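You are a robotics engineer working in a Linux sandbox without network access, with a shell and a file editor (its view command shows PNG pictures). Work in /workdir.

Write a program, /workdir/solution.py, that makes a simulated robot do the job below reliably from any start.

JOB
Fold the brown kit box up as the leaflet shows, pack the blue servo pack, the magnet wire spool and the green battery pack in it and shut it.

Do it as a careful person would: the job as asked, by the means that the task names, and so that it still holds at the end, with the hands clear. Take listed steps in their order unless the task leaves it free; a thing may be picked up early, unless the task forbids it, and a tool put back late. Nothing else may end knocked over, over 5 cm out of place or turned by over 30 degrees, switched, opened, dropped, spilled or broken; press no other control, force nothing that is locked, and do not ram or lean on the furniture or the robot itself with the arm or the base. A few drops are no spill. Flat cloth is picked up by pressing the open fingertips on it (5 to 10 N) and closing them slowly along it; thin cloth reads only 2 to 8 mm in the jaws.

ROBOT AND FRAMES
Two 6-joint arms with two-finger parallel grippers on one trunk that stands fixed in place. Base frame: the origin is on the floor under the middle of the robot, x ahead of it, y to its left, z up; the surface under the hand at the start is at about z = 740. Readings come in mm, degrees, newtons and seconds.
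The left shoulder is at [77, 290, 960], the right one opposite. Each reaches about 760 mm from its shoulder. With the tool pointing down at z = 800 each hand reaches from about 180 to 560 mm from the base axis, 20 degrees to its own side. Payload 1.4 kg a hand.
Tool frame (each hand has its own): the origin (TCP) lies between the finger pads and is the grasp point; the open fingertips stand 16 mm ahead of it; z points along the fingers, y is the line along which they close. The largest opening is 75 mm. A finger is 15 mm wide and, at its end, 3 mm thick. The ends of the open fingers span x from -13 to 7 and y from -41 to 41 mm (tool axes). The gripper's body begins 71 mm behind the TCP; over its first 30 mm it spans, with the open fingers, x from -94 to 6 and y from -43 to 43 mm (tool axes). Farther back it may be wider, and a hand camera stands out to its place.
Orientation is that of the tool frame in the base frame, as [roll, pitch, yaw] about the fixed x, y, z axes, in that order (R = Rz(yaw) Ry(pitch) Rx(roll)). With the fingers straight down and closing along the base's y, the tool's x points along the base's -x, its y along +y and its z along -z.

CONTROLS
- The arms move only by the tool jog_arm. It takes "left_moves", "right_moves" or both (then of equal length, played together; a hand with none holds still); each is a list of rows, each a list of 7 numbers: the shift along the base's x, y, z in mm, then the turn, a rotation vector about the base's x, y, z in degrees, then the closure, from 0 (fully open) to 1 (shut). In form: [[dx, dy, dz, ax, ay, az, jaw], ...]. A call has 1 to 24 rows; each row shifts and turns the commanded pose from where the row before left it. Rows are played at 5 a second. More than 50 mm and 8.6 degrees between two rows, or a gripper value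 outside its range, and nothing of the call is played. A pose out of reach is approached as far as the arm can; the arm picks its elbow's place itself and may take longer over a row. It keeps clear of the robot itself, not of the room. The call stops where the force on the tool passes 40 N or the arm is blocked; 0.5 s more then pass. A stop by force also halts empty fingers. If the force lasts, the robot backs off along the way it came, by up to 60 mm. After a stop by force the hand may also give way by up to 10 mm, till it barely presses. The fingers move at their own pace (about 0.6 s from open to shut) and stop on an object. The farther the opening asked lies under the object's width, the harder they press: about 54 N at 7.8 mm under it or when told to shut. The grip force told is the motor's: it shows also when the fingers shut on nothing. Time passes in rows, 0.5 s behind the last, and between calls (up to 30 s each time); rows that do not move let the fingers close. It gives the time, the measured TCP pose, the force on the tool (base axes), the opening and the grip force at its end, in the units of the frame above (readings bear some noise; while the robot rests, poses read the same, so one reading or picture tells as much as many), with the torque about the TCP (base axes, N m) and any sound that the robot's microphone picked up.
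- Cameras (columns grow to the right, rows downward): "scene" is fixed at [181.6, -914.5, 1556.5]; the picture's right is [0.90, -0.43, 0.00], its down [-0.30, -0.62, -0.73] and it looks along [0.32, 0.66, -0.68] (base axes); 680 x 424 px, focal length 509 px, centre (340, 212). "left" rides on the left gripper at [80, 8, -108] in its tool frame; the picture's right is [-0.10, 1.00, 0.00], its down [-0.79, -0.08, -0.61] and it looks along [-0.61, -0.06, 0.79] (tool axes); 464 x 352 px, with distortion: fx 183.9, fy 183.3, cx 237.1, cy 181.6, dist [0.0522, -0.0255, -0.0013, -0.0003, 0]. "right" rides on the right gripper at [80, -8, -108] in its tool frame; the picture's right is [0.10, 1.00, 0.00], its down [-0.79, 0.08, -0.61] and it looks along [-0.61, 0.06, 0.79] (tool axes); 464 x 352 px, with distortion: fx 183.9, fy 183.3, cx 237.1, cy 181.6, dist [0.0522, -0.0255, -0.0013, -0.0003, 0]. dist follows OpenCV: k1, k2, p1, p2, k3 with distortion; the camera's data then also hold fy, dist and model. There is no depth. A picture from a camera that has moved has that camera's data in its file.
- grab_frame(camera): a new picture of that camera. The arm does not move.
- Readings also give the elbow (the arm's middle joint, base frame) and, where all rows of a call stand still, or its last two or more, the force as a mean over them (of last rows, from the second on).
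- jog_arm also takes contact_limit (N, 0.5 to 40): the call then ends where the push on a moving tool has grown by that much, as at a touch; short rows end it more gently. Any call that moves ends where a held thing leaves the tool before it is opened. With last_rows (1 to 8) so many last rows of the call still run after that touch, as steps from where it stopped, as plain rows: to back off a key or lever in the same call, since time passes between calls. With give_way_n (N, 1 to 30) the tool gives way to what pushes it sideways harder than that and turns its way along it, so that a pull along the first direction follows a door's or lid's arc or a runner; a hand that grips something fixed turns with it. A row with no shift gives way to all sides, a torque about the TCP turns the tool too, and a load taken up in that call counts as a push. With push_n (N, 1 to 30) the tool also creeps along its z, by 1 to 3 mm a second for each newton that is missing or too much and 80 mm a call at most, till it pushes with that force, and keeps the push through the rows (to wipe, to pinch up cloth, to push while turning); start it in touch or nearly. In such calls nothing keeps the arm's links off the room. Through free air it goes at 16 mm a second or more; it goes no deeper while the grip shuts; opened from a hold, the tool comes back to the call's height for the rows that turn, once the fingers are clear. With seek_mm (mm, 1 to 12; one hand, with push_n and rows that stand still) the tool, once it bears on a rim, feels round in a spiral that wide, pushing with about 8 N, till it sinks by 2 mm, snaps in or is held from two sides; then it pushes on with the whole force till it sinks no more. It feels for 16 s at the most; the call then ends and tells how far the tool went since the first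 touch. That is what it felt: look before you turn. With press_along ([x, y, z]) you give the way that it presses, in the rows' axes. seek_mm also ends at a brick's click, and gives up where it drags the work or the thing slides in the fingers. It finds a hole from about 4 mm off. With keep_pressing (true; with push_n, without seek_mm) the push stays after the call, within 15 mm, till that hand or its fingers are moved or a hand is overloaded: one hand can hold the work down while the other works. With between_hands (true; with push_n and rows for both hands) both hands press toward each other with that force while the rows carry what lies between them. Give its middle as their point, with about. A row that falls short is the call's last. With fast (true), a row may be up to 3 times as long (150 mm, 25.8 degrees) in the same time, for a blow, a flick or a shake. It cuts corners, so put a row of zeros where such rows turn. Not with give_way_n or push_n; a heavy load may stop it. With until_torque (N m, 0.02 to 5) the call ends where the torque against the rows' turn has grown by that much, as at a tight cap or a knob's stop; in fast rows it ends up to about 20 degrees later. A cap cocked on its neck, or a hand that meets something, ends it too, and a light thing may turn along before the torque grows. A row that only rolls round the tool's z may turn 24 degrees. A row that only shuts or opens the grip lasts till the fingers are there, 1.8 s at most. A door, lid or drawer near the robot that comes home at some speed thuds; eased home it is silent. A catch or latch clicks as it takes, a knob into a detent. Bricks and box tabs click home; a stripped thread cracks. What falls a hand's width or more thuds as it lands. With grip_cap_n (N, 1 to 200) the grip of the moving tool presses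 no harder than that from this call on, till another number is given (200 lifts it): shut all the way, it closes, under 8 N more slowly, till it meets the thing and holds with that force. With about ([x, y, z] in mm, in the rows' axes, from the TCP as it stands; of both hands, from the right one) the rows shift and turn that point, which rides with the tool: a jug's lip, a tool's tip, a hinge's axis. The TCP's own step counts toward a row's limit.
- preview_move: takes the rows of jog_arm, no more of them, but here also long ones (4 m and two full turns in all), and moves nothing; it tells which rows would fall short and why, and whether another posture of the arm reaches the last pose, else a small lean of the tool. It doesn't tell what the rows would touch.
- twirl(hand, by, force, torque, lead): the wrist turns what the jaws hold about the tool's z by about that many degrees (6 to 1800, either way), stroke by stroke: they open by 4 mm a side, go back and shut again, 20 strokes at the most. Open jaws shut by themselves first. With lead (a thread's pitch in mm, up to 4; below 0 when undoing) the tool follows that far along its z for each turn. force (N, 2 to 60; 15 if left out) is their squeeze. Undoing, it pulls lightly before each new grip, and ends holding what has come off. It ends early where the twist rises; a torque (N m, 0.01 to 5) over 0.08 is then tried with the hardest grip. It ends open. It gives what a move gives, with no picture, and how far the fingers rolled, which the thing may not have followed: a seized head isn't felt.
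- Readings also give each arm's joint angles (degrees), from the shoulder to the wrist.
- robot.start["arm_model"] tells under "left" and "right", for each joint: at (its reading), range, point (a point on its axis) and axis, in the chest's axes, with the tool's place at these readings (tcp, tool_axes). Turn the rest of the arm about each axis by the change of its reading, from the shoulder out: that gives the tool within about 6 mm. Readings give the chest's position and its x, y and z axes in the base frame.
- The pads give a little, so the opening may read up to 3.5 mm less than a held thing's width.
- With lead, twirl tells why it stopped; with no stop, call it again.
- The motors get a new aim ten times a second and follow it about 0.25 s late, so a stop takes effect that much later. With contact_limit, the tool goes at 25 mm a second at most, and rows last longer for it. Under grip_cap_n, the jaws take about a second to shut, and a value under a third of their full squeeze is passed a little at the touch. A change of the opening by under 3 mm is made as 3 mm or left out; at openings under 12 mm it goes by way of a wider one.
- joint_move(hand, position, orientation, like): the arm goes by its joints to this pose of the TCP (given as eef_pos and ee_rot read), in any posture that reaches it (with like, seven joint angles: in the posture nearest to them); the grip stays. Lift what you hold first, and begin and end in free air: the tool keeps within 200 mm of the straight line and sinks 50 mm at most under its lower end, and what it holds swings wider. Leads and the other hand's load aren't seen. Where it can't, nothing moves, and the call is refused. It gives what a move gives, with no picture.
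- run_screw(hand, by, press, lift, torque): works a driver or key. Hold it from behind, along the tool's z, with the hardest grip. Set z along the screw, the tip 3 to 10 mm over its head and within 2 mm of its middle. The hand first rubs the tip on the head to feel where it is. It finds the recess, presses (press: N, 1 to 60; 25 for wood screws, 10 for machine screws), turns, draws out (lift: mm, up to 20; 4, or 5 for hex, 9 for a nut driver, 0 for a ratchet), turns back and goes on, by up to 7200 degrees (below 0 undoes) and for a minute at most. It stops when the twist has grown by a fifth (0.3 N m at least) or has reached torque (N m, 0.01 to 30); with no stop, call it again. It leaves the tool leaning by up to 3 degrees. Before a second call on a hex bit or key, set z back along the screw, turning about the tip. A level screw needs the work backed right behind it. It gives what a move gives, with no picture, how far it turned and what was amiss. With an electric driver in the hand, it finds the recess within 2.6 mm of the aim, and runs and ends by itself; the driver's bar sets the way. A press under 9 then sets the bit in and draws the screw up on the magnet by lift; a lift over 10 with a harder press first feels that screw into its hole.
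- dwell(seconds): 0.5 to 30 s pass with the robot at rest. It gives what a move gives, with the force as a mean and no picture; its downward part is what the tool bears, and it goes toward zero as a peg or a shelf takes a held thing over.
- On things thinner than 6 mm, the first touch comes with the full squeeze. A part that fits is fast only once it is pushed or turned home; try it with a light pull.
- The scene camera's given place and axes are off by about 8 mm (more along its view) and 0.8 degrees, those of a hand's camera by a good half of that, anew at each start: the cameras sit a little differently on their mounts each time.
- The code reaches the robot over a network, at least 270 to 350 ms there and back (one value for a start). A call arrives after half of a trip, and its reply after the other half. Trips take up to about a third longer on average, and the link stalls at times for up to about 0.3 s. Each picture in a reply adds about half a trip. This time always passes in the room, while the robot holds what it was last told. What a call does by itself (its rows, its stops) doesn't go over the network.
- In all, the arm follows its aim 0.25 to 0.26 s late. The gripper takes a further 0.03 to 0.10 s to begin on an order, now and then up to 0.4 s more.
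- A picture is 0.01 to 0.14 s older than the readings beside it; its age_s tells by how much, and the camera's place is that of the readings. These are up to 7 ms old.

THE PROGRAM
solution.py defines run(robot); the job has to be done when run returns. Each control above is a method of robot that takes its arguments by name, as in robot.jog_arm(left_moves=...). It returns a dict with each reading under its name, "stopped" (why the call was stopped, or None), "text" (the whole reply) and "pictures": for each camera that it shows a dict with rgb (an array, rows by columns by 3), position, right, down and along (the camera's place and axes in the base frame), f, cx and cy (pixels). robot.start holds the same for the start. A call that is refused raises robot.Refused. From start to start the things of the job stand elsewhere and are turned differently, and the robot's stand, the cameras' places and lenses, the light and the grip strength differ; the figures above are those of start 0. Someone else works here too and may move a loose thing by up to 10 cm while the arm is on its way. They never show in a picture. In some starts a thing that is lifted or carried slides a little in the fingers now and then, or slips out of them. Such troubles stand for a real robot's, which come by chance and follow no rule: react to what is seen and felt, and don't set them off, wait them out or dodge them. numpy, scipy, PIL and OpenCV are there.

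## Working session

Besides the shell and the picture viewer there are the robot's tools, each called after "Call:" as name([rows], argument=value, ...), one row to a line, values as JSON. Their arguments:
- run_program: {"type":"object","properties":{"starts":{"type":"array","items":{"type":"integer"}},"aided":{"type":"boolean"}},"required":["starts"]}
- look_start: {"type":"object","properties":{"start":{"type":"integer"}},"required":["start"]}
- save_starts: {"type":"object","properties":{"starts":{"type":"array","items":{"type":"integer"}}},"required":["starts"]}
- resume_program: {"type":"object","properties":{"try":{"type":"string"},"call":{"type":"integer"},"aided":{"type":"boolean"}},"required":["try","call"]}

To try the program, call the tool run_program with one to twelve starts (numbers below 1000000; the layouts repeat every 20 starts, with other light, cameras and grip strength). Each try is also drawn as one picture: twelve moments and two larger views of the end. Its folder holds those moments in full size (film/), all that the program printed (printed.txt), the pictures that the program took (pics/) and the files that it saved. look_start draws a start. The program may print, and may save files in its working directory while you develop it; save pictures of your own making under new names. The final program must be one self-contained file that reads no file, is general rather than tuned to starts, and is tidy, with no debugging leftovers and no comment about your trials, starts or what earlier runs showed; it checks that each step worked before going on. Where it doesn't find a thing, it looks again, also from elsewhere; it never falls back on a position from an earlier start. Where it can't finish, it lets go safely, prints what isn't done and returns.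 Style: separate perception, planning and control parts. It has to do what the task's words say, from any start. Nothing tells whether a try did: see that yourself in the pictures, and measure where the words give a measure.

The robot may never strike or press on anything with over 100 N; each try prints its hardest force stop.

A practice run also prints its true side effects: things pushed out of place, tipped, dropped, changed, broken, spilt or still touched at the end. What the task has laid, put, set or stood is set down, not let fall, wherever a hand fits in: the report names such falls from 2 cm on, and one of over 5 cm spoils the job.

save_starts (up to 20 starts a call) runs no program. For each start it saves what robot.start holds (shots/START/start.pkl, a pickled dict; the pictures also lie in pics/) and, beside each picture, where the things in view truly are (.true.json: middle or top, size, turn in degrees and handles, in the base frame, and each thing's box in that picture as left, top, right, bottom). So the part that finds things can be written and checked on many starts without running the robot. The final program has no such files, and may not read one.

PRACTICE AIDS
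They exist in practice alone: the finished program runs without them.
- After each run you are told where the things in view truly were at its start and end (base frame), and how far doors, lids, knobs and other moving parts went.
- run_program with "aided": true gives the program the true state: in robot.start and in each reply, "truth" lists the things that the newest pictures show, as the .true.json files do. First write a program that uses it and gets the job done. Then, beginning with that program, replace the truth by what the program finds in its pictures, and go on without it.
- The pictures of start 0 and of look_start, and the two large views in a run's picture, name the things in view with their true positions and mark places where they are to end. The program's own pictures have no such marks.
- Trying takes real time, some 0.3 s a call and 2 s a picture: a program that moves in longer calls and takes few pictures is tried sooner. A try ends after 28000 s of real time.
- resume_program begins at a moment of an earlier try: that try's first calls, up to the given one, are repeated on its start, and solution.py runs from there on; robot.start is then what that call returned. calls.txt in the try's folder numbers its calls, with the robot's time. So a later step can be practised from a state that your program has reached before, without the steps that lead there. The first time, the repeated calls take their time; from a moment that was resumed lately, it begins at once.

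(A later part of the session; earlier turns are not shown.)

```bash
cd /workdir; cat src/e1_room.py src/e2_steps.py
```

```text
# =====================================================================================================
# Planning: room for the arms
# =====================================================================================================

HOVER = 72.0           # height at which a fingertip clears the walls
AMPLE_ROOM, FAIR_ROOM, LEAST_ROOM = 24.0, 10.0, -12.0
MOST_LEAD = 110.0      # the robot takes an aim much farther from the tool than this for a blocked arm
REST = {"left": (vec(290, 345, 925), tool_axes(0)), "right": (vec(290, -345, 925), tool_axes(0))}
NOTHING = np.zeros((0, 3))


def other_hand(hand):
    return "left" if hand == "right" else "right"


@dataclass
class Site:
    """The arms, the frame in which poses are given, and what is in the way."""
    chains: dict
    frame: Frame
    slabs: list


@dataclass
class Pose:
    """A point of the hand at a place, where it pushes with a force.  load outlines a part between the jaws."""
    place: np.ndarray
    axes: np.ndarray
    point: np.ndarray
    gap: float = 0.0
    force: np.ndarray = None
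    load: np.ndarray = None

    @property
    def push(self):
        return ZERO if self.force is None else self.force

    def raised(self, height):
        return Pose(self.place * vec(1, 1, 0) + height * Z, self.axes, self.point, self.gap)

    def tool(self, frame):
        """The TCP's pose in the base frame."""
        return frame.to_base(self.place - apply(self.axes, self.point)), frame.axes @ self.axes

    def moved(self, old, new):
        """This pose of the old frame, given in the new one."""
        return Pose(new.from_base(old.to_base(self.place)), turn(Z, old.yaw - new.yaw) @ self.axes, self.point, self.gap)


@dataclass
class Stance:
    """A hand, the values chosen for its step, the room that is left, and the balls that its arm passes through."""
    hand: str
    values: tuple
    room: float
    balls: np.ndarray


class Step:
    """Something that a hand does.  poses(kind, *values) lists poses that it passes through; each value has a range
    (least, best, most, the room that it is worth to stay at the best)."""
    hands, kinds, ranges = HANDS, (0, 180), ()

    def poses(self, kind, *values):
        raise NotImplementedError

    def cost(self, values):
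        low, best, high, worth = vec(*self.ranges).T
        return (worth * ((values - best) / np.maximum(high - best, best - low)) ** 2).sum(-1)


def finger_point(axes, direction, gap):
    """The tip (tool frame) of the finger that stands on this side of the hand."""
    side = np.sign(np.sum(axes[..., 1] * direction, -1))
    return FINGERTIP + side[..., None] * Y * gap / 2


def finger_outline(gap):
    """Points on the wedge-shaped fingers, in the tool frame; the first two are their tips."""
    return vec(*[FINGERTIP + side * (gap / 2 + 2) * Y for side in (-1, 1)],
               *[(7 - share * 1.15 * h, side * (gap / 2 + back * (3 + 0.36 * h)), 16 - h)
                 for h in (14, 28, 42, 56, 70, 85) for share in (0, 0.5, 1) for side in (-1, 1) for back in (0, 1)])


def room_to_slabs(slabs, points, radii=0.0):
    return reduce(np.minimum, [(slab.room(points) - radii).min(-1) for slab in slabs], np.full(points.shape[:-2], 99.0))


def arm_clearance(slabs, position, axes, outline, balls):
    """How far an arm and the outline of its hand stay from the slabs and, but for the fingertips, from the table."""
    points = np.concatenate([position[..., None, :] + outline @ np.swapaxes(axes, -1, -2), balls[..., BEHIND_FINGERS, :]], -2)
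    radii = np.r_[np.zeros(len(outline)), BALLS[BEHIND_FINGERS, 4]]
    return np.minimum(room_to_slabs(slabs, points, radii), (points[..., 2] - radii - TABLE_Z)[..., 2:].min(-1))


def assess(site, hand, pose):
    """The room that a pose leaves, and the balls that outline the arm as it is aimed and as it stands."""
    chain, (position, axes) = site.chains[hand], pose.tool(site.frame)
    q, reach = chain.solve(position, axes)
    aim = q + chain.deflection(q, site.frame.to_base(pose.place), apply(site.frame.axes, pose.push))
    balls = chain.balls(np.stack([aim, q]))
    clearance = arm_clearance(site.slabs, position, axes, finger_outline(pose.gap), balls[1])
    if pose.load is not None:
        clearance = np.minimum(clearance, room_to_slabs(site.slabs, site.frame.to_base(pose.load)))
    lead = norm(chain.tcp(aim)[0] - position)
    rooms = [reach + 10, joint_room(aim), *room_to_shelf(balls), AMPLE_ROOM + (MOST_LEAD - 15 - lead) / 4, 12 + 2 * clearance]
    return np.min(rooms, 0), balls


def room_for(site, step, hand, kind, values, avoid=()):
    """The room that a step leaves for a stack of values; avoid lists the other arm's balls in its poses."""
    rooms, balls = zip(*[assess(site, hand, pose) for pose in step.poses(kind, *values.T)])
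    rooms += tuple(room_between(own, other[:, None]).min(0) for own in balls for other in avoid)
    return np.minimum(reduce(np.minimum, rooms), AMPLE_ROOM)


def choose(site, step, hands=None, avoid=()):
    """The stance that suits a step best."""
    low, _, high, _ = vec(*step.ranges).T
    options = [(*search(lambda values: room_for(site, step, hand, kind, values, avoid) - step.cost(values), low, high, 20 + 20 * len(low)),
                hand, kind) for hand in hands or step.hands for kind in step.kinds]
    found, _, hand, kind = max(options, key=lambda option: option[1])
    values = (kind, *map(np.asarray, found))
    return Stance(hand, values, room_for(site, step, hand, kind, found[None], avoid)[0],
                  np.array([assess(site, hand, pose)[1] for pose in step.poses(*values)]))


def rate_stations(site, steps, stations):
    """How well the worst of some steps could be done with the box at each station (x, y, yaw)."""
    site = Site(site.chains, station_frame(stations), site.slabs)
    merits = [np.full(len(stations), AMPLE_ROOM)]
    for step in steps:
        low, _, high, _ = vec(*step.ranges).T
        shares = np.stack([np.arange(12) / 11, (np.arange(12) * 0.382 + 0.5) % 1], -1)
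        values = low + (high - low) * shares[:, ::-1][:, -len(low):]
        merits.append(np.max([room_for(site, step, hand, kind, values) - step.cost(values)
                              for hand in step.hands for kind in step.kinds], (0, 2)))
    return np.min(merits, 0)


def station_frame(stations):
    return Frame((stations * vec(1, 1, 0) + TABLE_Z * Z)[..., None, :], stations[..., 2:])


def choose_station(site, outline, steps, later=()):
    """A frame to which the box can be slid, with more room for steps and if it may be for later ones; None if
    it is best left where it is."""
    here = np.r_[site.frame.origin[:2], site.frame.yaw][None]

    def free(stations, count):
        path = site.frame.toward(station_frame(stations), vec(0, 0.25, 0.5, 0.75, 1)[:, None, None])
        rooms = np.array([room_to_slabs([slab], path.to_base(outline)) for slab in site.slabs])
        return stations[((rooms.min(1) > np.minimum(rooms[:, 0], 2) - 3) & (rooms[:, -1] > 2)).all(0)][:count]

    def merit(stations):
        way = site.frame.apart(station_frame(stations))[:, 0]
        return rate_stations(site, steps, stations) + 0.3 * np.maximum(rate_stations(site, later, stations), -10) - way / 80

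    if rate_stations(site, steps, here)[0] >= FAIR_ROOM:
        return None
    random = np.random.default_rng(0)
    stations = np.vstack([here, free(random.uniform((280, -130, -25), (440, 160, 35), (4000, 3)), 70)])
    best = stations[np.argsort(-merit(stations))[:5]]
    stations = np.vstack([here, best, free(best[random.integers(len(best), size=300)] + random.normal(size=(300, 3)) * (10, 14, 4), 45)])
    merits = merit(stations)
    x, y, yaw = stations[merits.argmax()]
    return Frame(vec(x, y, TABLE_Z), yaw) if merits.max() > merits[0] + 3 else None


def plan_route(site, hand, start, goal, other, outline):
    """Postures that lead from start to goal, over the slabs and around the other arm's balls; None if there are
    none.  outline holds the points of the fingers and of what they carry."""
    chain, lifts = site.chains[hand], np.arange(0, 170, 12.0)
    rest = chain.joints(*REST[hand])
    routes = []
    for via in ([], [(start + goal + 2 * rest) / 4], [np.r_[(goal + rest)[:3] / 2, goal[3:]]], [rest]):
        corners = [start, *via, goal]
        position, axes = chain.tcp(np.vstack([np.linspace(a, b, 14, endpoint=False) for a, b in zip(corners, corners[1:])] + [goal]))
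        way = np.r_[0, np.cumsum(norm(np.diff(position, axis=0)))]
        q, reach = chain.solve(position + scaled(Z, lifts)[:, None], axes)
        balls = chain.balls(q)
        clearance = arm_clearance(site.slabs, position + scaled(Z, lifts)[:, None], axes, outline, balls)
        wanted = 4 + 14 * ramp(np.minimum(way, way[-1] - way), 10, 70)
        rooms = np.min([reach + 18, room_between(balls, other), room_to_shelf(balls) + 4, 12 + 2 * (clearance - wanted)], 0)
        needed = lifts[np.minimum(rooms, 12).argmax(0)]
        lift = (needed - 0.8 * np.maximum(np.abs(way - way[:, None]) - 15, 0)).max(1)
        room = rooms[np.searchsorted(lifts, lift - 1), np.arange(len(way))][2:-2].min()
        routes.append((min(room, 12) - way[-1] / 300, room, np.vstack([chain.joints(position + scaled(Z, lift), axes), goal])))
        if room >= 12:
            break
    _, room, route = max(routes, key=lambda option: option[0])
    return route if room > LEAST_ROOM else None


def viewpoints(site, hand, spot, other):
    """Poses from which a hand's camera can look at a spot."""
    poses = [Pose(spot * vec(1, 1, 0) + apply(turn(Z, yaw), vec(-back, 0, height)), tool_axes(yaw), FINGERTIP, FULL_GAP)
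             for yaw in range(-140, 141, 40) for back, height in ((0, 105), (80, 125), (60, 205))]
    rated = [(pose, *assess(site, hand, pose)) for pose in poses]
    return [pose for pose, room, balls in rated if min(room - 8, room_between(balls[1], other)) > FAIR_ROOM]


# =====================================================================================================
# Planning: the poses of the steps, in the box frame
# =====================================================================================================

@dataclass(frozen=True)
class Crease(Step):
    """A crease that is folded from the flat.  spot is its middle, out points along the flap.  Card springs back,
    so it is bent to overfold, and has to come to rest at enough."""
    panel: str
    spot: np.ndarray
    out: np.ndarray
    length: float
    half_span: float
    overfold: float
    enough: float
    light_grip: float = 8.0
    firm_grip: float = 16.0
    widest: float = 99.0

    @property
    def ranges(self):
        return (-self.half_span, 0, self.half_span, 1), (-28, 0, 28, 7)

    @property
    def along(self):
        return np.cross(Z, self.out)

    def radial(self, angle):
        return self.out * cos(angle) + Z * sin(angle)

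    def normal(self, angle):
        return Z * cos(angle) - self.out * sin(angle)

    def pose(self, facing, slide, roll, inside, lean, gap, force=None):
        """The jaws across the crease, the inner fingertip on the card, the hand leant the way that the flap folds."""
        axes = turn(self.out, roll) @ tool_axes(heading(self.along) + facing)
        place = self.spot - inside * self.out + scaled(self.along, slide) + CARD * Z
        return Pose(place, turn(-self.along, lean) @ axes, finger_point(axes, -self.out, gap), gap, force)

    def poses(self, *values):
        inside = FULL_GAP - 8 - self.length
        return [self.pose(*values, inside, 0, FULL_GAP).raised(HOVER), self.pose(*values, inside, 0, FULL_GAP, -24 * Z - 6 * self.out),
                self.pose(*values, 10, 40, 50, -22 * Z - 6 * self.out), self.pose(*values, inside + 10, 47, 25, -14 * Z)]


def lifting_path(c, inside, start, steep):
    """Angles, leans and openings that lift a flap between a planted fingertip and the other finger's pad, with its
    edge sticking to the pad, until the hand can lean no farther or the flap stands steep to the jaws."""
    angle = np.arange(start, 170.0)
    x, z = inside + c.length * cos(angle), c.length * sin(angle)
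    gap = np.sqrt(np.maximum(x * x + z * z - z[0] ** 2, 1))
    lean = np.degrees(np.arctan2(z, x) - np.arctan2(z[0], gap))
    count = max(np.argmax((lean > 45) | (angle - lean > steep) | (angle > c.overfold)), 1)
    return angle[:count], lean[:count], gap[:count]


def bending_path(c, inside, start, first_lean):
    """The same for pushing a steep flap over by closing the jaws."""
    angle = np.linspace(start, c.overfold, 40)
    lean = np.linspace(first_lean, 42, 40)
    between = angle - lean
    on_pad = inside * cos(lean) + c.length * cos(between) + CARD * sin(between)
    on_tip = (inside * sin(angle) + CARD) / np.maximum(sin(between), 0.3)
    return angle, lean, np.minimum.accumulate(np.where(between < 90, on_pad, on_tip))


def in_rows(path):
    """A path's values at even steps that the hand can follow."""
    _, leans, gaps = path
    way = np.cumsum(np.maximum(np.diff(leans, prepend=leans[0]) / 4, -np.diff(gaps, prepend=gaps[0]) / 4))
    return [[np.interp(step, way, values) for values in path] for step in np.linspace(0, way[-1], int(way[-1]) + 2)[1:]]


def sprung_back(angle):
    """Where a crease comes to rest after it was bent to an angle."""
    return 0.6 * (angle - 13)


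EAR_OVERFOLD = 166.0


@dataclass(frozen=True)
class Ear(Step):
    """An ear of a standing side wall; side and end tell at which corner of the box."""
    panel: str
    side: int
    end: int
    kinds, ranges = (90, -90), ((0, 0, 45, 10),)

    @property
    def wall(self):
        return PANELS[self.panel].parent

    def pose(self, facing, head_start, angle, wall=86.0, gap=0.0):
        """The ear between the fingers.  The hand may begin turned ahead of the ear, to spare its wrist."""
        sense = self.side * self.end
        tilt = turn(self.side * Y, 90 - wall)
        away = self.end * facing > 0
        place = vec(0, self.end * 71.2, 29) + apply(turn(Z, sense * angle), self.end * (42 if away else 50) * Y)
        axes = tool_axes(facing + sense * np.maximum(min(angle, 158), head_start))
        return Pose(vec(self.side * 84, 0, 0) + apply(tilt, place), tilt @ axes, FINGERTIP, gap)

    def poses(self, *values):
        return [self.pose(*values, 0).raised(HOVER)] + [self.pose(*values, angle) for angle in (0, 45, 75, 105, 135, EAR_OVERFOLD)]


class Roll(Step):
    """The front wall is raised by one finger, and the other takes the creased inner wall down over the ears."""
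    crease = Crease("front wall", vec(0, 74.5, CARD / 2), Y, 52, 12, 90, 85)
    ranges = (-10, 0, 10, 4), (-20, 0, 20, 10)
    lean = 38.0

    def pose(self, facing, slide, roll, place, lean, gap, force=None):
        axes = turn(Y, roll) @ tool_axes(facing)
        return Pose(place + scaled(X, slide), turn(-X, lean) @ axes, finger_point(axes, Y, gap), gap, force)

    def raising(self, values, angle, extra=0.0):
        c = self.crease
        corner = c.spot + c.length * c.radial(angle) - CARD / 2 * c.normal(angle)
        overlap = min(max(corner[2] - 1, 0) / cos(self.lean), 21)
        force = (np.interp(angle, (20, 50, 80), (3.5, 4, 5.5)) + extra) * c.normal(angle) - np.interp(angle, (20, 65), (5, 1)) * c.radial(angle)
        return self.pose(*values, corner - overlap * c.radial(max(angle, 90 - self.lean)), self.lean, FULL_GAP, force)

    def beside(self, values, angle):
        pose = self.raising(values, angle)
        return Pose(pose.place + np.interp(angle, (0, 30), (32, 14)) * Y, pose.axes, pose.point, pose.gap)

    def tucking(self, values, share, extra=0.0):
        out, height, lean, gap, push, down = (np.interp(share, range(7), steps) for steps in (
            (84, 83, 81, 78, 76.5, 76, 76), (31, 30, 29, 27, 20, 10, 9), (self.lean, self.lean, 20, 0, 0, 0, 10),
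            (FULL_GAP, 54, 46, 35, 26, 24, 9), (5, 4, 3, 3, 3, 2, 0), (0, 1, 5, 7, 5, 2, 0)))
        return self.pose(*values, vec(0, out, height), lean, gap, -(push + extra) * Y - down * Z)

    def poses(self, *values):
        return [self.beside(values, 0).raised(HOVER), self.beside(values, 0), self.raising(values, 0), self.raising(values, 50),
                self.tucking(values, 1), self.tucking(values, 5)]


class Lid(Step):
    """The back wall and the lid.  angle is the sum of their folds; the back wall stops at a right angle."""
    hands, ranges = ("right",), ((-35, 0, 35, 4),)

    @staticmethod
    def radial(angle):
        return vec(0, -cos(angle), sin(angle))

    @staticmethod
    def normal(angle):
        return vec(0, sin(angle), cos(angle))

    def corner(self, angle):
        wall = min(max(angle - 8, 0.8 * angle), 90)
        return vec(0, -74.5, CARD / 2) + 49.2 * self.radial(wall) + 139 * self.radial(angle)

    def lifting(self, values, angle, gap=0.0):
        """The standing flap between the jaws."""
        facing, slide = values
        lean = min(angle, 24)
        force = (1.0 * self.normal(angle) + 3.0 * self.radial(angle)) * (angle > 0)
        return Pose(self.corner(angle) + 16 * self.normal(lean) + scaled(X, slide), turn(-X, lean) @ tool_axes(facing), FINGERTIP, gap, force)

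    def pushing(self, values, angle, clear=0.0):
        """The lid's front corner between the open jaws, with the hind finger on its outside."""
        facing, slide = values
        lean, overlap, gap = (np.interp(angle, (52, 110, 156), steps) for steps in ((-38, -30, -16), (25, 25, 48), (75, 75, 68)))
        axes = turn(-X, lean) @ tool_axes(facing)
        place = self.corner(angle) - overlap * self.radial(max(angle, 52)) - (CARD / 2 + clear) * self.normal(max(angle, 52))
        return Pose(place + scaled(X, slide), axes, finger_point(axes, -Y, gap), gap, 1.5 * self.normal(angle) * (clear == 0))

    def tucking(self, values, angle, flap, down, lift, force):
        """The fore finger on the flap, this far down from its crease, and the hind finger by lift above the lid."""
        facing, slide = values
        corner = self.corner(angle)
        fore = corner + down * self.radial(angle + flap) - CARD / 2 * self.normal(angle + flap)
        span = fore - (corner - 44 * self.radial(angle) - (CARD / 2 + lift) * self.normal(angle))
        axes = turn(-X, np.degrees(np.arctan2(-span[2], span[1]))) @ tool_axes(facing)
        return Pose(fore + scaled(X, slide), axes, finger_point(axes, Y, norm(span)), norm(span), force)

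    def pressing(self, values, angle, force=ZERO):
        facing, slide = values
        axes = turn(X, 8) @ tool_axes(facing)
        place = self.corner(angle) - 40 * self.radial(angle) - CARD / 2 * self.normal(angle)
        return Pose(place + scaled(X, slide), axes, finger_point(axes, -Y, 60), 60, 2 * self.normal(angle) + force)


class LidRaising(Lid):
    def poses(self, *values):
        return [self.lifting(values, 0, 36).raised(HOVER), self.lifting(values, 0), self.lifting(values, 52),
                self.pushing(values, 20, 15), self.pushing(values, 108)]


class LidShutting(Lid):
    def poses(self, *values):
        return [self.pushing(values, 42, 15), self.pushing(values, 110), self.tucking(values, 159, 100, 33, 0, -2 * Y), self.pressing(values, 180)]


@dataclass(frozen=True)
class Hold(Step):
    """The shut fingers press the card down, within spread of a spot."""
    spot: np.ndarray
    spread: tuple
    force: float
    kinds = (0,)

    @property
    def ranges(self):
        return [(-s, 0, s, 3) for s in self.spread] + [(-170, 0, 170, 1), (-28, 0, 28, 4), (-28, 0, 28, 4)]

    def poses(self, _, x, y, yaw, lean_x, lean_y):
        pose = Pose(self.spot + scaled(X, x) + scaled(Y, y) + CARD * Z, tool_axes(yaw, scaled(X, lean_x) + scaled(Y, lean_y)),
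                    FINGERTIP, 0, -self.force * Z)
        return [pose.raised(HOVER), pose]


@dataclass(frozen=True)
class Tow(Step):
    """A standing flap is pinched, and the box slid from one frame to another.  The kind tells the flap's crease,
    its angle, and which way the hand faces."""
    kinds: tuple = field()
    start: Frame
    goal: Frame
    ranges = (-25, 0, 25, 3), (-25, 0, 25, 5)

    def grip(self, kind, slide, lean, shut=True):
        c, angle, facing = kind
        overhang = 0 if shut else c.length * cos(angle)
        place = c.spot + overhang / 2 * c.out + scaled(c.along, slide) + max(c.length * sin(angle) - 18, 12) * Z
        return Pose(place, tool_axes(heading(c.along) + facing) @ turn(Y, lean), FINGERTIP, 0 if shut else abs(overhang) + 28)

    def poses(self, *values):
        astride = self.grip(*values, False)
        arrived = astride.moved(self.goal, self.start)
        return [astride.raised(HOVER), astride, arrived, arrived.raised(HOVER)]


@dataclass(frozen=True)
class Carry(Step):
    """A part is taken from one frame and set down near another; the kind tells how the jaws are turned to it at
    either.  The hand leans about the line of closing, and at first a little across it."""
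    part: Part
    source: Frame
    target: Frame
    leeway: tuple
    kinds: tuple = field()

    @property
    def ranges(self):
        along, across, turning = self.leeway
        spin = (-180, 0, 180, 0) if self.part.round else (-6, 0, 6, 3)
        return (-25, 0, 52, 8), (-7, 0, 7, 8), spin, (-along, 0, along, 6), (-across, 0, across, 6), (-turning, 0, turning, 4)

    def grip(self, place, yaw, lean, cross, gap):
        ahead = apply(turn(Z, yaw), -X)
        axes = turn(ahead, cross) @ tool_axes(yaw) @ turn(Y, -lean)
        tips = place - scaled(ahead, 8 * np.tan(np.radians(lean - 25))) + scaled(Z, 4 + gap / 2 * np.abs(sin(cross)))
        return Pose(tips, axes, FINGERTIP, gap)

    def taking(self, kind, lean, cross, spin, *_):
        """In the source's frame."""
        return self.grip(ZERO, kind[0] + spin, lean, cross, min(self.part.span(kind[0]) + 24, FULL_GAP))

    def setting(self, kind, lean, _cross, _spin, x, y, yaw):
        """In the target's frame."""
        place = scaled(X, x) + scaled(Y, y)
        pose = self.grip(place, kind[1] + yaw, lean, 0 * lean, self.part.span(kind[0]) + 9)
        pose.load = place[..., None, :] + apply(turn(Z, yaw + kind[1] - kind[0])[..., None, :, :], self.part.outline()[0]) + 10 * Z
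        return pose

    def poses(self, *values):
        taking, setting = self.taking(*values).moved(self.source, self.target), self.setting(*values)
        return [taking.raised(HOVER), taking, setting.raised(HOVER + 8), setting]
```

```bash
cd /workdir; cat src/d5_watch.py; for s in 12 17 18; do echo "=== $s"; tail -n 22 runs/060_start$s/out.txt | cut -c1-220; done
```

```text
# =====================================================================================================
# Perception: what is known of the work place
# =====================================================================================================

class Watch:
    """Keeps the box's frame and folds, the parts' places and the clutter up to date from pictures."""

    def __init__(self, robot):
        self.robot = robot
        self.cameras = {hand: HandCamera(hand, robot.start) for hand in HANDS}
        self.chains = {hand: camera.chain for hand, camera in self.cameras.items()}
        self.palettes, self.latest, self.places = {}, {}, {}
        self.frame, self.drift, self.clutter = BASE, 0.0, []
        self.angles, self.doubts = np.zeros((2, len(PANELS)))

    def grab(self, camera):
        return Picture(self.robot.grab_frame(camera=camera)["pictures"][camera])

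    def angle(self, panel):
        return self.angles[PANEL_NAMES.index(panel)]

    def sure_of(self, panels):
        return (self.doubts[panel_numbers(*panels)] < KNOWN).all()

    def expect(self, panel, angle, doubt):
        """A panel was handled, and should now stand at this angle; with no doubt, it is locked there."""
        number = PANEL_NAMES.index(panel)
        self.angles[number], self.doubts[number] = angle, doubt

    def disturb(self, panel, doubt):
        number = PANEL_NAMES.index(panel)
        if self.doubts[number] or not self.angles[number]:
            self.doubts[number] = max(doubt, self.doubts[number])

    def slabs(self, box=True, without=None):
        parts = [Slab(patch(place.to_base(part.outline()[0]), 4), part.size[2] + place.origin[2] - TABLE_Z)
                 for part, place in self.places.items() if part is not without]
        return self.clutter + parts + (box_slabs(self.frame, self.angles) if box else [])

    def guess_frame(self, pictures):
        """A first frame for the flat blank, from a picture of the scene camera."""
        picture = pictures[-1].tint(Palette.learn(pictures))
        eye = picture.eye.from_base(Frame(vec(380, 30, TABLE_Z), 0.0))
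        seen = BoxFit(picture, Sighting(eye, pose_play(eye, 60, 17, 6, 0.6), self.angles, self.doubts)).solve(6000)
        spin = picture.eye.axes @ seen.eye.axes.T
        ray = spin @ -seen.eye.place
        return Frame(picture.eye.place + ray * (TABLE_Z - picture.eye.place[2]) / ray[2], heading(spin @ X)), seen.good

    def survey(self, scene, pictures):
        """Measure the arms and map the table from each hand's pictures; tells whether that came out well."""
        frame, found = self.guess_frame(scene)
        views = {self.cameras[hand]: [] for hand in pictures}
        for camera, seen in views.items():
            self.palettes[camera.hand] = Palette.learn(pictures[camera.hand])
            for picture in pictures[camera.hand]:
                self.latest[camera.hand] = picture.tint(self.palettes[camera.hand])
                eye = picture.eye.from_base(frame)
                play = pose_play(eye, *((15, 1.5) if found else (60, 15)), 10, 4, eye.place + 60 * Z)
                seen.append((picture, BoxFit(picture, Sighting(eye, play, self.angles, self.doubts)).solve(2500 if found else 8000)))
            if sum(sighting.good for _, sighting in seen) < 3:
                return False
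        self.frame, misfit = calibrate(frame, views)
        eyes = [(picture, sighting.eye.to_base(self.frame)) for seen in views.values() for picture, sighting in seen if sighting.good]
        for part in PARTS:
            place, fit = max((find_part(picture, eye, part) for picture, eye in eyes), key=lambda find: find[1])
            if fit > PART_FOUND:
                self.places[part] = place
        self.clutter = [find_clutter(eyes, self.frame, self.places.values())]
        return misfit < 1.5

    def box_fit(self, picture, eye, drift):
        eye = eye.from_base(self.frame)
        return BoxFit(picture, Sighting(eye, pose_play(eye, drift, drift / 3, 3.5, 0.8), self.angles, self.doubts))

    def foresee(self, hand, position, axes):
        """What a picture from this pose of the hand would leave in doubt."""
        fit = self.box_fit(self.latest[hand], self.cameras[hand].mount.on(position, axes), max(self.drift, 8))
        return fit.sighting(fit.start, foreseen=True)

    def see_box(self, hand):
        """Look for the box with a hand's camera.  Gives the box's frame as that arm has to take it for work
        under its fingers, or None if the picture doesn't tell."""
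        camera = self.cameras[hand]
        picture = self.latest[hand] = self.grab(hand).tint(self.palettes[hand])
        seen = self.box_fit(picture, camera.eye(picture), self.drift + 2).solve(600 + int(40 * self.drift))
        if seen.match < 0.8:
            moved = self.box_fit(picture, camera.eye(picture), 55).solve(5000)
            seen = moved if moved.match > 0.75 and moved.support > 1.3 * seen.support + 8 else seen
        (position, axes), (own_position, own_axes) = camera.tool(picture), seen.eye.carrier(camera.mount)
        spin = axes @ own_axes.T
        spot = (position + axes @ FINGERTIP) * vec(1, 1, 0) + TABLE_Z * Z
        own_spot = own_position + spin.T @ (spot - position)
        if not seen.good or seen.doubt_at(own_spot) > 4:
            return None
        yaw = heading(spin @ X)
        self.frame = Frame((position - spin @ own_position) * vec(1, 1, 0) + TABLE_Z * Z, yaw)
        self.angles, self.doubts = seen.angles, np.where(self.doubts > 0, np.maximum(seen.doubts, 2), 0)
        self.drift = min(self.drift, seen.doubt_at(ZERO))
        return Frame(spot - turn(Z, yaw) @ own_spot, yaw)

    def see_parts(self, hand):
        """Look for the parts with a hand's camera; gives those that it shows well."""
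        picture = self.latest[hand] = self.grab(hand).tint(self.palettes[hand])
        eye = self.cameras[hand].eye(picture)
        finds = {part: find_part(picture, eye, part) for part in PARTS}
        found = {part: place for part, (place, fit) in finds.items() if fit > PART_FOUND and norm(place.origin - eye.place) < 480}
        self.places.update(found)
        return found
=== 12
29/70  see l m1.00/58 (289,73,34) z+1 T(297,77,35) fs 25/24(4)
31/74  see l m0.85/78 (287,72,34) z+2 T(297,77,35) fs 22/24(2)
33/78  see l m1.00/58 (289,73,34) z+0 T(297,77,35) 
33/78 PINCH_UP far side l 180 -3 -0 room 24 23 0
34/82     l g[64. -3.  3.] e[-4.  1.  0.] F[ 3. -2. 19.] w66/60 fs=24
35/86     l g[64. -3.  3.] e[ 4. -0. -2.] F[ 4. -1. 17.] w43/39 fs=82
36/89     l g[64. -3. 72.] e[ 1. -4.  2.] F[ 0.  1. -1.] w68/68 fs=40
37/89  see l m1.00/55 (287,71,34) z+1 T(295,75,35) fs 41/40(3)
39/92  see l m1.00/56 (286,72,34) z+0 T(295,75,35) 
39/92 PINCH_UP far side l 180 -3 -0 room 24 41 1
40/96     l g[56. -3.  3.] e[-5.  2. -0.] F[ 4. -3. 19.] w59/59 fs=48
41/98     l g[56. -3.  3.] e[-8.  1. -1.] F[ 2. -3. 18.] w43/43 fs=84
43/104     l g[56. -3.  3.] e[ 4.  1. -1.] F[ 2. -1. 18.] w13/14 fs=134
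44/108     l g[56. -3. 72.] e[-2.  1. -3.] F[-0.  1. -2.] w44/44 fs=75
45/108  see l m0.97/42 (287,70,34) z+2 T(294,74,35) fs 75/75(2)
47/110  see l m0.98/43 (286,71,34) z+0 T(294,74,35) 
47/110 PINCH_UP far side l 180 -3 -0 room 24 75 1
48/114     l g[34. -3.  3.] e[-10.   0.   0.] F[ 4. -3. 20.] w59/57 fs=83
49/116     l g[34. -3.  3.] e[-8.  1. -0.] F[-4.  2. 21.] w54/51 fs=88
50/119 NOTE [('stopped', 'stopped in row 10 (left hand): the force on the tool passed its limit at 40 N (the readings are from after the stop); the commanded pose is now the measured one'), ('stopped in row 10 (l
50/119 ABORT Stopped('stopped in row 10 (left hand): the force on the tool passed its limit at 40 N (the readings are from after the stop); the commanded pose is now the measured one')
50/119 end fs=133 cpu 8
=== 17
44/106     l g[64. 17. 72.] e[ 1. -1.  4.] F[-5.  3.  0.] w68/68 fs=32
45/106  see l m0.88/68 (326,54,4) z+3 T(332,49,4) fs 35/32(3)
47/108  see l m0.89/65 (328,53,4) z+3 T(332,49,4) 
47/108 PINCH_UP far side l 180 19 9 room 20 35 0
48/113     l g[59. 19.  3.] e[-2. -2. -1.] F[ 3. -1. 17.] w61/59 fs=34
49/116     l g[59. 19.  3.] e[-2. -3. -6.] F[ 1. -1. 20.] w25/25 fs=116
50/120     l g[59. 19. 72.] e[ 3. -1.  4.] F[-1.  1. -1.] w62/62 fs=58
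51/120  see l m0.85/62 (326,53,4) z+3 T(331,48,3) fs 58/58(2)
53/122  see l m0.87/59 (326,53,4) z+2 T(331,48,3) 
53/122 PINCH_UP far side l 180 18 9 room 20 58 1
54/126     l g[45. 18.  3.] e[-10.   0.   0.] F[ 5. -3. 18.] w59/59 fs=62
55/128     l g[45. 18.  3.] e[-11.   2.   0.] F[-7.  1. 20.] w53/53 fs=65
57/134     l g[45. 18.  3.] e[-3.  1. -2.] F[-2. -2. 23.] w19/19 fs=133
58/137     l g[45. 18. 72.] e[-4.  2. -7.] F[-0.  0. -2.] w55/55 fs=74
59/137  see l m0.69/45 (315,49,5) z+1 T(321,45,4) fs 75/74(2)
61/141  see l m0.67/35 (314,50,5) z+0 T(321,45,4) 
61/141 PINCH_UP far side l 180 21 9 room 21 74 1
62/145     l g[34. 21.  3.] e[-10.  -2.   1.] F[ 4. -3. 20.] w59/57 fs=85
63/147     l g[34. 21.  3.] e[-6. -0.  1.] F[-4.  2. 23.] w52/51 fs=88
64/149 NOTE [('stopped', 'stopped in row 4 (left hand): the force on the tool passed its limit at 40 N (the readings are from after the stop); the commanded pose is now the measured one'), ('stopped in row 4 (lef
64/149 ABORT Stopped('stopped in row 4 (left hand): the force on the tool passed its limit at 40 N (the readings are from after the stop); the commanded pose is now the measured one')
64/149 end fs=89 cpu 11
=== 18
36/88     l g[65. 40. 72.] e[ 1. -1. -2.] F[-2.  6. -1.] w69/68 fs=32
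37/88  see l m0.83/56 (281,-108,19) z+1 T(290,-100,20) fs 35/32(3)
37/88 station (281,-108,19) -> (337,-111,-19) 6>22 2s
40/100  see r m0.96/46 (278,-104,19) z+3 T(290,-100,20) 
40/100 TOW  r ['far side', (35.0), 0] -0 0 room 24
41/104     r g[84. -0. 12.] e[ 2.  0. -2.] F[ 2.  1. -2.] w37/0 fs=33
43/111     r g[104.  -0.  72.] e[-4. -2. -5.] F[ 0.  1. -2.] w68/69 fs=42
44/111  see r m1.00/51 (315,-94,-18) z+4 T(326,-90,-16) fs 40/42(3)
46/113  see r m1.00/57 (316,-92,-17) z+3 T(326,-90,-16) 
46/113 PINCH_UP far side r 0 -15 -3 room 24 40 1
47/118     r g[ 57. -15.   3.] e[-3.  3. -1.] F[ 5.  3. 18.] w60/59 fs=44
48/120     r g[ 57. -15.   3.] e[-7.  3. -2.] F[ 1.  2. 16.] w42/42 fs=84
50/126     r g[ 57. -15.   3.] e[ 2.  4. -1.] F[ 0.  1. 21.] w12/14 fs=135
51/129     r g[ 57. -15.  72.] e[-5.  4. -4.] F[-0.  1. -2.] w43/44 fs=76
52/129  see r m1.00/61 (314,-95,-17) z+5 T(325,-89,-16) fs 76/76(2)
54/132  see r m1.00/58 (313,-92,-17) z+1 T(325,-89,-16) 
54/132 PINCH_UP far side r 0 -17 -3 room 24 75 1
55/136     r g[ 35. -17.   3.] e[-5.  6.  1.] F[ 3.  2. 17.] w58/56 fs=82
56/138     r g[ 35. -17.   3.] e[-4.  5.  0.] F[-1. -2. 23.] w52/50 fs=88
57/140 NOTE [('stopped', 'stopped in row 8 (right hand): the force on the tool passed its limit at 40 N (the readings are from after the stop); the commanded pose is now the measured one'), ('stopped in row 8 (ri
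57/140 ABORT Stopped('stopped in row 8 (right hand): the force on the tool passed its limit at 40 N (the readings are from after the stop); the commanded pose is now the measured one')
57/140 end fs=112 cpu 10
```

```bash
cd /workdir; for s in 1 3 10; do echo "=== $s"; cat runs/060_start$s/out.txt | grep -v " see " | cut -c1-150; done
```

```text
=== 1
22/46 survey True (301,-5,-23) T(305,-3,-23) [('gree', '(515,-210,-9)'), ('blue', '(549,9,24)'), ('magn', '(557,-82,53)')] [array([ 0.3, -0.5,  0.8,  
22/46 == snapshot survey
24/54 PINCH_UP far side r 0 -8 -1 room 24 0 0
25/58     r g[74. -8.  3.] e[-3.  1. -1.] F[ 6.  4. 19.] w59/54 
26/62     r g[74. -8.  3.] e[-5.  1. -7.] F[ 1.  0. 19.] w43/44 fs=9
27/65     r g[74. -8. 72.] e[ 0. -1. -1.] F[ 0.  2. -1.] w67/67 fs=9
32/72 PINCH_UP far side r 0 -9 -1 room 24 11 0
33/76     r g[66. -9.  3.] e[-3.  2. -1.] F[ 5.  2. 17.] w67/60 fs=10
34/80     r g[66. -9.  3.] e[ 1.  3. -6.] F[ 3.  2. 18.] w45/45 fs=51
35/84     r g[66. -9. 72.] e[1. 1. 1.] F[-0.  1. -1.] w70/70 fs=22
40/91 PINCH_UP far side r 0 -5 0 room 24 23 0
41/96     r g[64. -5.  3.] e[-2.  1. -2.] F[ 4.  2. 18.] w61/60 fs=24
42/99     r g[64. -5.  3.] e[ 4.  2. -6.] F[ 4.  2. 17.] w42/39 fs=73
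43/103     r g[64. -5. 72.] e[1. 0. 1.] F[-0. -1. -2.] w68/68 fs=35
48/110 PINCH_UP far side r 0 0 0 room 24 36 0
49/114     r g[59.  0.  3.] e[-6.  1. -1.] F[ 4.  4. 17.] w60/59 fs=46
50/118     r g[59.  0.  3.] e[-8.  1. -6.] F[-0.  1. 21.] w24/23 fs=128
51/121     r g[59.  0. 72.] e[0. 0. 1.] F[ 0.  2. -2.] w62/62 fs=65
54/124 PINCH_UP far side r 0 0 0 room 24 63 1
55/128     r g[42.  0.  3.] e[-7.  1. -0.] F[ 4.  3. 18.] w58/59 fs=73
56/130     r g[42.  0.  3.] e[-8.  0. -1.] F[ 0. -2. 22.] w52/53 fs=80
58/136     r g[42.  0.  3.] e[ 4.  2. -2.] F[ 3. -2. 22.] w20/20 fs=138
59/140     r g[42.  0. 72.] e[-5.  2. -4.] F[-0.  1. -3.] w58/58 fs=78
60/140 station (280,6,-22) -> (374,3,-12) -23>22 4s
62/147 TOW  r ['far side', (76.0), 0] -2 -5 room 24
63/150     r g[84. -2. 30.] e[-2.  1. -2.] F[ 2.  4. -1.] w8/0 fs=79
64/156     r g[90. -2. 72.] e[-3.  2.  0.] F[-0.  0. -2.] w40/40 fs=78
67/160 PINCH_UP near side r 180 32 -10 room 24 0 0
68/164     r g[-74. -32.   3.] e[-5. -2. -5.] F[-6. -0. 24.] w53/54 fs=78
70/170     r g[-74. -32.   3.] e[-4. -4. -7.] F[-0. -0. 18.] w43/44 ns=15 fs=77
71/173     r g[-74. -32.  72.] e[6. 1. 2.] F[ 1.  1. -3.] w67/67 ns=15 fs=77
76/182 PINCH_UP near side r 180 34 -9 room 24 13 0
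77/186     r g[-66. -34.   3.] e[ 1. -5. -3.] F[-6. -0. 22.] w69/60 ns=15 fs=77
78/190     r g[-66. -34.   3.] e[-3. -5. -4.] F[-5. -2. 19.] w47/44 ns=70 fs=77
79/193     r g[-66. -34.  72.] e[ 3.  1. -0.] F[ 1.  2. -2.] w70/70 ns=34 fs=77
84/202 PINCH_UP near side r 180 27 -10 room 24 32 0
85/206     r g[-61. -27.   3.] e[ 2. -3. -2.] F[-4. -2. 22.] w60/60 ns=41 fs=77
86/210     r g[-61. -27.   3.] e[ 7. -3. -5.] F[-2. -2. 19.] w30/30 ns=117 fs=77
87/213     r g[-61. -27.  72.] e[-0.  0. -1.] F[ 1.  1. -2.] w65/64 ns=60 fs=77
90/216 PINCH_UP near side r 180 24 -10 room 24 58 1
91/220     r g[-45. -24.   3.] e[ 1. -2. -1.] F[-5. -2. 21.] w60/59 ns=62 fs=77
92/221     r g[-45. -24.   3.] e[ 3. -2. -1.] F[ 0.  2. 20.] w54/53 ns=70 fs=77
94/228     r g[-45. -24.   3.] e[-8. -3.  0.] F[ 1.  4. 18.] w18/19 ns=136 fs=77
95/231     r g[-45. -24.  72.] e[ 1. -0. -2.] F[ 0.  0. -2.] w54/55 ns=76 fs=77
98/234 PINCH_UP near side r 180 23 -10 room 24 75 1
99/238     r g[-35. -23.   3.] e[ 3.  0. -1.] F[-5. -1. 20.] w58/56 ns=82 fs=77
100/240     r g[-35. -23.   3.] e[ 4.  0. -1.] F[-1.  3. 19.] w53/50 ns=89 fs=77
101/245     r g[-35. -23.   3.] e[-8. -1.  1.] F[-7. -3. 18.] w24/24 ns=140 fs=77
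102/248     r g[-35. -23.  72.] e[ 2.  0. -1.] F[-0. -0. -2.] w65/66 ns=81 fs=77
103/248 == snapshot sides
103/248 end ns=81 fs=77 cpu 20
=== 3
22/46 survey True (334,46,-22) T(342,32,-25) [('gree', '(551,-113,-74)'), ('blue', '(512,145,-20)'), ('magn', '(515,18,-13)')] [array([ 3.2, -0.9,  2.
22/46 == snapshot survey
24/54 PINCH_UP near side r 180 -28 -10 room 23 0 0
25/59     r g[-74.  28.   3.] e[-2. -2. -2.] F[-3. -1. 23.] w57/54 
26/62     r g[-74.  28.   3.] e[-0. -2. -2.] F[-2. -2. 20.] w51/44 ns=57
27/66     r g[-74.  28.  72.] e[-0. -1. -1.] F[ 1. -1. -2.] w67/67 ns=25
32/74 PINCH_UP near side r 180 -25 -9 room 23 24 0
33/78     r g[-63.  25.   3.] e[ 3. -3. -2.] F[-4. -0. 24.] w64/60 ns=25
34/82     r g[-63.  25.   3.] e[ 4. -4. -5.] F[-1. -1. 20.] w37/38 ns=102
35/85     r g[-63.  25.  72.] e[-0. -2.  0.] F[ 0. -1. -2.] w67/67 ns=49
38/88 PINCH_UP near side r 180 -27 -11 room 23 46 1
39/92     r g[-53.  27.   3.] e[ 3. -2. -2.] F[-4. -3. 23.] w59/59 ns=51
40/94     r g[-53.  27.   3.] e[ 6. -2. -2.] F[-2. -3. 21.] w46/47 ns=76
41/98     r g[-53.  27.   3.] e[-3. -3. -1.] F[-4. -3. 20.] w15/15 ns=137
42/102     r g[-53.  27.  72.] e[1. 3. 3.] F[ 1. -0. -2.] w46/47 ns=75
45/105 PINCH_UP near side r 180 -25 -10 room 23 73 1
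46/109     r g[-34.  25.   3.] e[ 4. -2. -2.] F[-4. -3. 22.] w59/58 ns=80
47/111     r g[-34.  25.   3.] e[ 6. -4. -3.] F[-1.  0. 23.] w54/52 ns=88
49/117     r g[-34.  25.   3.] e[-9. -3. -2.] F[-4. -1. 19.] w22/24 ns=141
50/120     r g[-34.  25.  72.] e[ 6.  1. -3.] F[ 1. -0. -2.] w65/66 ns=81
53/124 PINCH_UP far side r 0 -45 -2 room 22 0 0
54/128     r g[ 74. -45.   3.] e[-2.  2. -1.] F[ 4.  2. 20.] w59/54 ns=81
56/134     r g[ 74. -45.   3.] e[ 0.  2. -6.] F[ 1.  4. 20.] w43/44 fs=19 ns=81
57/137     r g[ 74. -45.  72.] e[-5. -1. -1.] F[-0.  1. -2.] w68/67 fs=19 ns=81
62/144 PINCH_UP far side r 0 -44 -2 room 22 22 0
63/148     r g[ 64. -44.   3.] e[-5.  4. -1.] F[ 5.  3. 17.] w69/60 fs=20 ns=81
64/152     r g[ 64. -44.   3.] e[ 2.  6. -4.] F[ 3.  2. 20.] w45/40 fs=79 ns=81
65/155     r g[ 64. -44.  72.] e[-0.  1.  5.] F[-1. -1. -2.] w68/68 fs=38 ns=81
68/158 PINCH_UP far side r 0 -44 -3 room 23 41 1
69/162     r g[ 56. -44.   3.] e[-4.  1. -2.] F[ 6.  2. 18.] w60/59 fs=45 ns=81
70/164     r g[ 56. -44.   3.] e[-6.  2. -3.] F[ 3.  2. 17.] w44/43 fs=82 ns=81
71/169     r g[ 56. -44.   3.] e[ 2.  2. -4.] F[ 2.  2. 20.] w13/14 fs=136 ns=81
72/172     r g[ 56. -44.  72.] e[1. 1. 2.] F[-1. -0. -2.] w44/44 fs=74 ns=81
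75/175 PINCH_UP far side r 0 -44 -3 room 23 74 1
76/179     r g[ 35. -44.   3.] e[-5.  3. -1.] F[ 4.  1. 18.] w59/57 fs=79 ns=81
77/181     r g[ 35. -44.   3.] e[-7.  2. -1.] F[-3. -2. 22.] w52/51 fs=90 ns=81
78/186     r g[ 35. -44.   3.] e[ 4.  4. -3.] F[ 3.  1. 20.] w23/24 fs=143 ns=81
79/189     r g[ 35. -44.  72.] e[-1.  3.  1.] F[ 0.  1. -2.] w66/66 fs=82 ns=81
80/189 == snapshot sides
80/189 end fs=82 fbe=-3 ffe=-3 ns=81 cpu 13
=== 10
22/47 survey True (440,10,-5) T(447,5,-6) [('gree', '(626,-192,-69)'), ('blue', '(622,42,-21)'), ('magn', '(648,-112,-49)')] [array([1.6, 0.3, 0.5, 2.
22/47 == snapshot survey
24/54 PINCH_UP near side r 180 45 -28 room 10 0 0
25/59     r g[-74. -45.   3.] e[-1. -5. -3.] F[-7. -3. 25.] w58/54 
26/63     r g[-74. -45.   3.] e[ 1. -6. -7.] F[-3. -2. 18.] w43/44 ns=6
27/66     r g[-74. -45.  72.] e[ 1. -0.  1.] F[ 2.  2. -0.] w67/67 ns=6
32/75 PINCH_UP near side r 180 45 -28 room 12 6 0
33/79     r g[-74. -45.   3.] e[-1. -6. -3.] F[-7. -1. 25.] w57/53 ns=6
34/83     r g[-74. -45.   3.] e[-7. -7. -4.] F[-5. -1. 19.] w45/43 ns=52
35/86     r g[-74. -45.  72.] e[-2. -1.  0.] F[ 2.  2. -2.] w66/66 ns=21
40/95 PINCH_UP near side r 180 45 -28 room 13 18 0
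41/100     r g[-65. -45.   3.] e[-1. -5. -3.] F[-7. -3. 26.] w60/60 ns=22
42/104     r g[-65. -45.   3.] e[-11.  -6.  -5.] F[-7. -2. 18.] w42/42 ns=71
43/107     r g[-65. -45.  72.] e[-0. -2.  1.] F[ 3.  2. -1.] w69/69 ns=34
46/111 station (441,13,-6) -> (401,11,18) -12>18 2s
49/123 TOW  l ['near side', (32.0), 0] -0 0 room 24
50/127     l g[-84.   0.  12.] e[-3.  2.  0.] F[-3.  2.  0.] w34/0 ns=34
51/132     l g[-105.    0.   72.] e[6. 4. 2.] F[ 1. -1. -1.] w69/70 ns=29
54/135 PINCH_UP near side l 0 -40 15 room 23 30 0
55/140     l g[-61.  40.   3.] e[-2.  3. -4.] F[-5.  3. 23.] w62/60 ns=34
56/144     l g[-61.  40.   3.] e[  3.   4. -10.] F[-0.  0. 18.] w32/32 ns=113
57/147     l g[-61.  40.  72.] e[-0. -1. -1.] F[ 1.  0. -2.] w65/65 ns=58
60/150 PINCH_UP near side l 0 -43 15 room 23 58 1
61/154     l g[-46.  43.   3.] e[-2.  3. -4.] F[-5.  2. 22.] w60/59 ns=60
62/156     l g[-46.  43.   3.] e[ 1.  2. -4.] F[-3.  0. 21.] w54/53 ns=68
64/162     l g[-46.  43.   3.] e[-9.  4. -7.] F[ 3. -5. 19.] w18/18 ns=134
65/166     l g[-46.  43.  72.] e[ 5. -2. -3.] F[ 0.  0. -2.] w55/54 ns=76
68/169 PINCH_UP near side l 0 -43 15 room 23 76 1
69/173     l g[-35.  43.   3.] e[-1.  6. -5.] F[-7.  2. 23.] w58/55 ns=78
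70/175     l g[-35.  43.   3.] e[ 2.  6. -5.] F[-2. -1. 24.] w49/49 ns=89
72/182     l g[-35.  43.   3.] e[-6.  5. -7.] F[-16.  11.  22.] w23/24 ns=139
73/185     l g[-35.  43.  72.] e[ 2. -1.  2.] F[-0.  0. -2.] w66/66 ns=81
74/185 station (438,18,17) -> (368,18,10) 4>16 4s
76/193 TOW  l ['near side', (80.0), 0] -0 0 room 24
77/196     l g[-84.   0.  31.] e[2. 1. 1.] F[-3.  6.  2.] w2/0 ns=90
78/202     l g[-88.   0.  72.] e[ 3. -1.  3.] F[ 1.  0. -2.] w36/36 ns=81
81/206 PINCH_UP far side l 180 44 7 room 17 0 0
82/210     l g[74. 44.  3.] e[-4.  0. -4.] F[ 6. -2. 19.] w63/54 ns=81
83/214     l g[74. 44.  3.] e[-5.  1. -5.] F[ 0. -2. 19.] w46/44 fs=19 ns=80
84/217     l g[74. 44. 72.] e[-5.  3. -6.] F[-7.  6.  0.] w67/67 fs=19 ns=80
89/226 PINCH_UP far side l 180 45 7 room 17 20 0
90/230     l g[65. 45.  3.] e[-7.  1. -3.] F[ 5. -2. 19.] w71/60 fs=16 ns=80
91/234     l g[65. 45.  3.] e[-0. -2. -3.] F[ 3.  1. 17.] w43/41 fs=66 ns=80
92/238     l g[65. 45. 72.] e[-4.  2. -5.] F[-6.  6. -0.] w68/68 fs=34 ns=80
95/242 PINCH_UP far side l 180 45 7 room 17 36 0
96/246     l g[59. 45.  3.] e[-5.  1. -4.] F[ 4. -1. 17.] w60/59 fs=41 ns=80
97/250     l g[59. 45.  3.] e[-9.  2. -5.] F[-1. -1. 21.] w23/24 fs=123 ns=80
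98/253     l g[59. 45. 72.] e[-2.  2.  2.] F[-6.  5.  1.] w62/62 fs=62 ns=80
101/257 PINCH_UP far side l 180 43 6 room 16 62 1
102/261     l g[43. 43.  3.] e[-5. -5. -4.] F[ 4. -2. 18.] w58/59 fs=64 ns=80
103/263     l g[43. 43.  3.] e[-6. -3. -4.] F[-4.  2. 20.] w52/53 fs=69 ns=80
104/268     l g[43. 43.  3.] e[ 1. -6. -3.] F[ 0.  0. 21.] w18/20 fs=137 ns=80
105/271     l g[43. 43. 72.] e[1. 1. 1.] F[-6.  7.  0.] w57/57 fs=75 ns=80
108/274 PINCH_UP far side l 180 44 6 room 16 74 1
109/279     l g[35. 44.  3.] e[-7. -3. -3.] F[ 5. -3. 19.] w59/57 fs=75 ns=80
110/281     l g[35. 44.  3.] e[-7. -1. -3.] F[-5.  3. 20.] w52/51 fs=80 ns=80
111/286     l g[35. 44.  3.] e[ 2. -5. -2.] F[ 1. -0. 21.] w22/24 fs=138 ns=80
112/289     l g[35. 44. 72.] e[-0. -0. -1.] F[-6.  6. -1.] w66/66 fs=80 ns=80
113/289 == snapshot sides
113/289 end fs=80 ns=80 cpu 28
```

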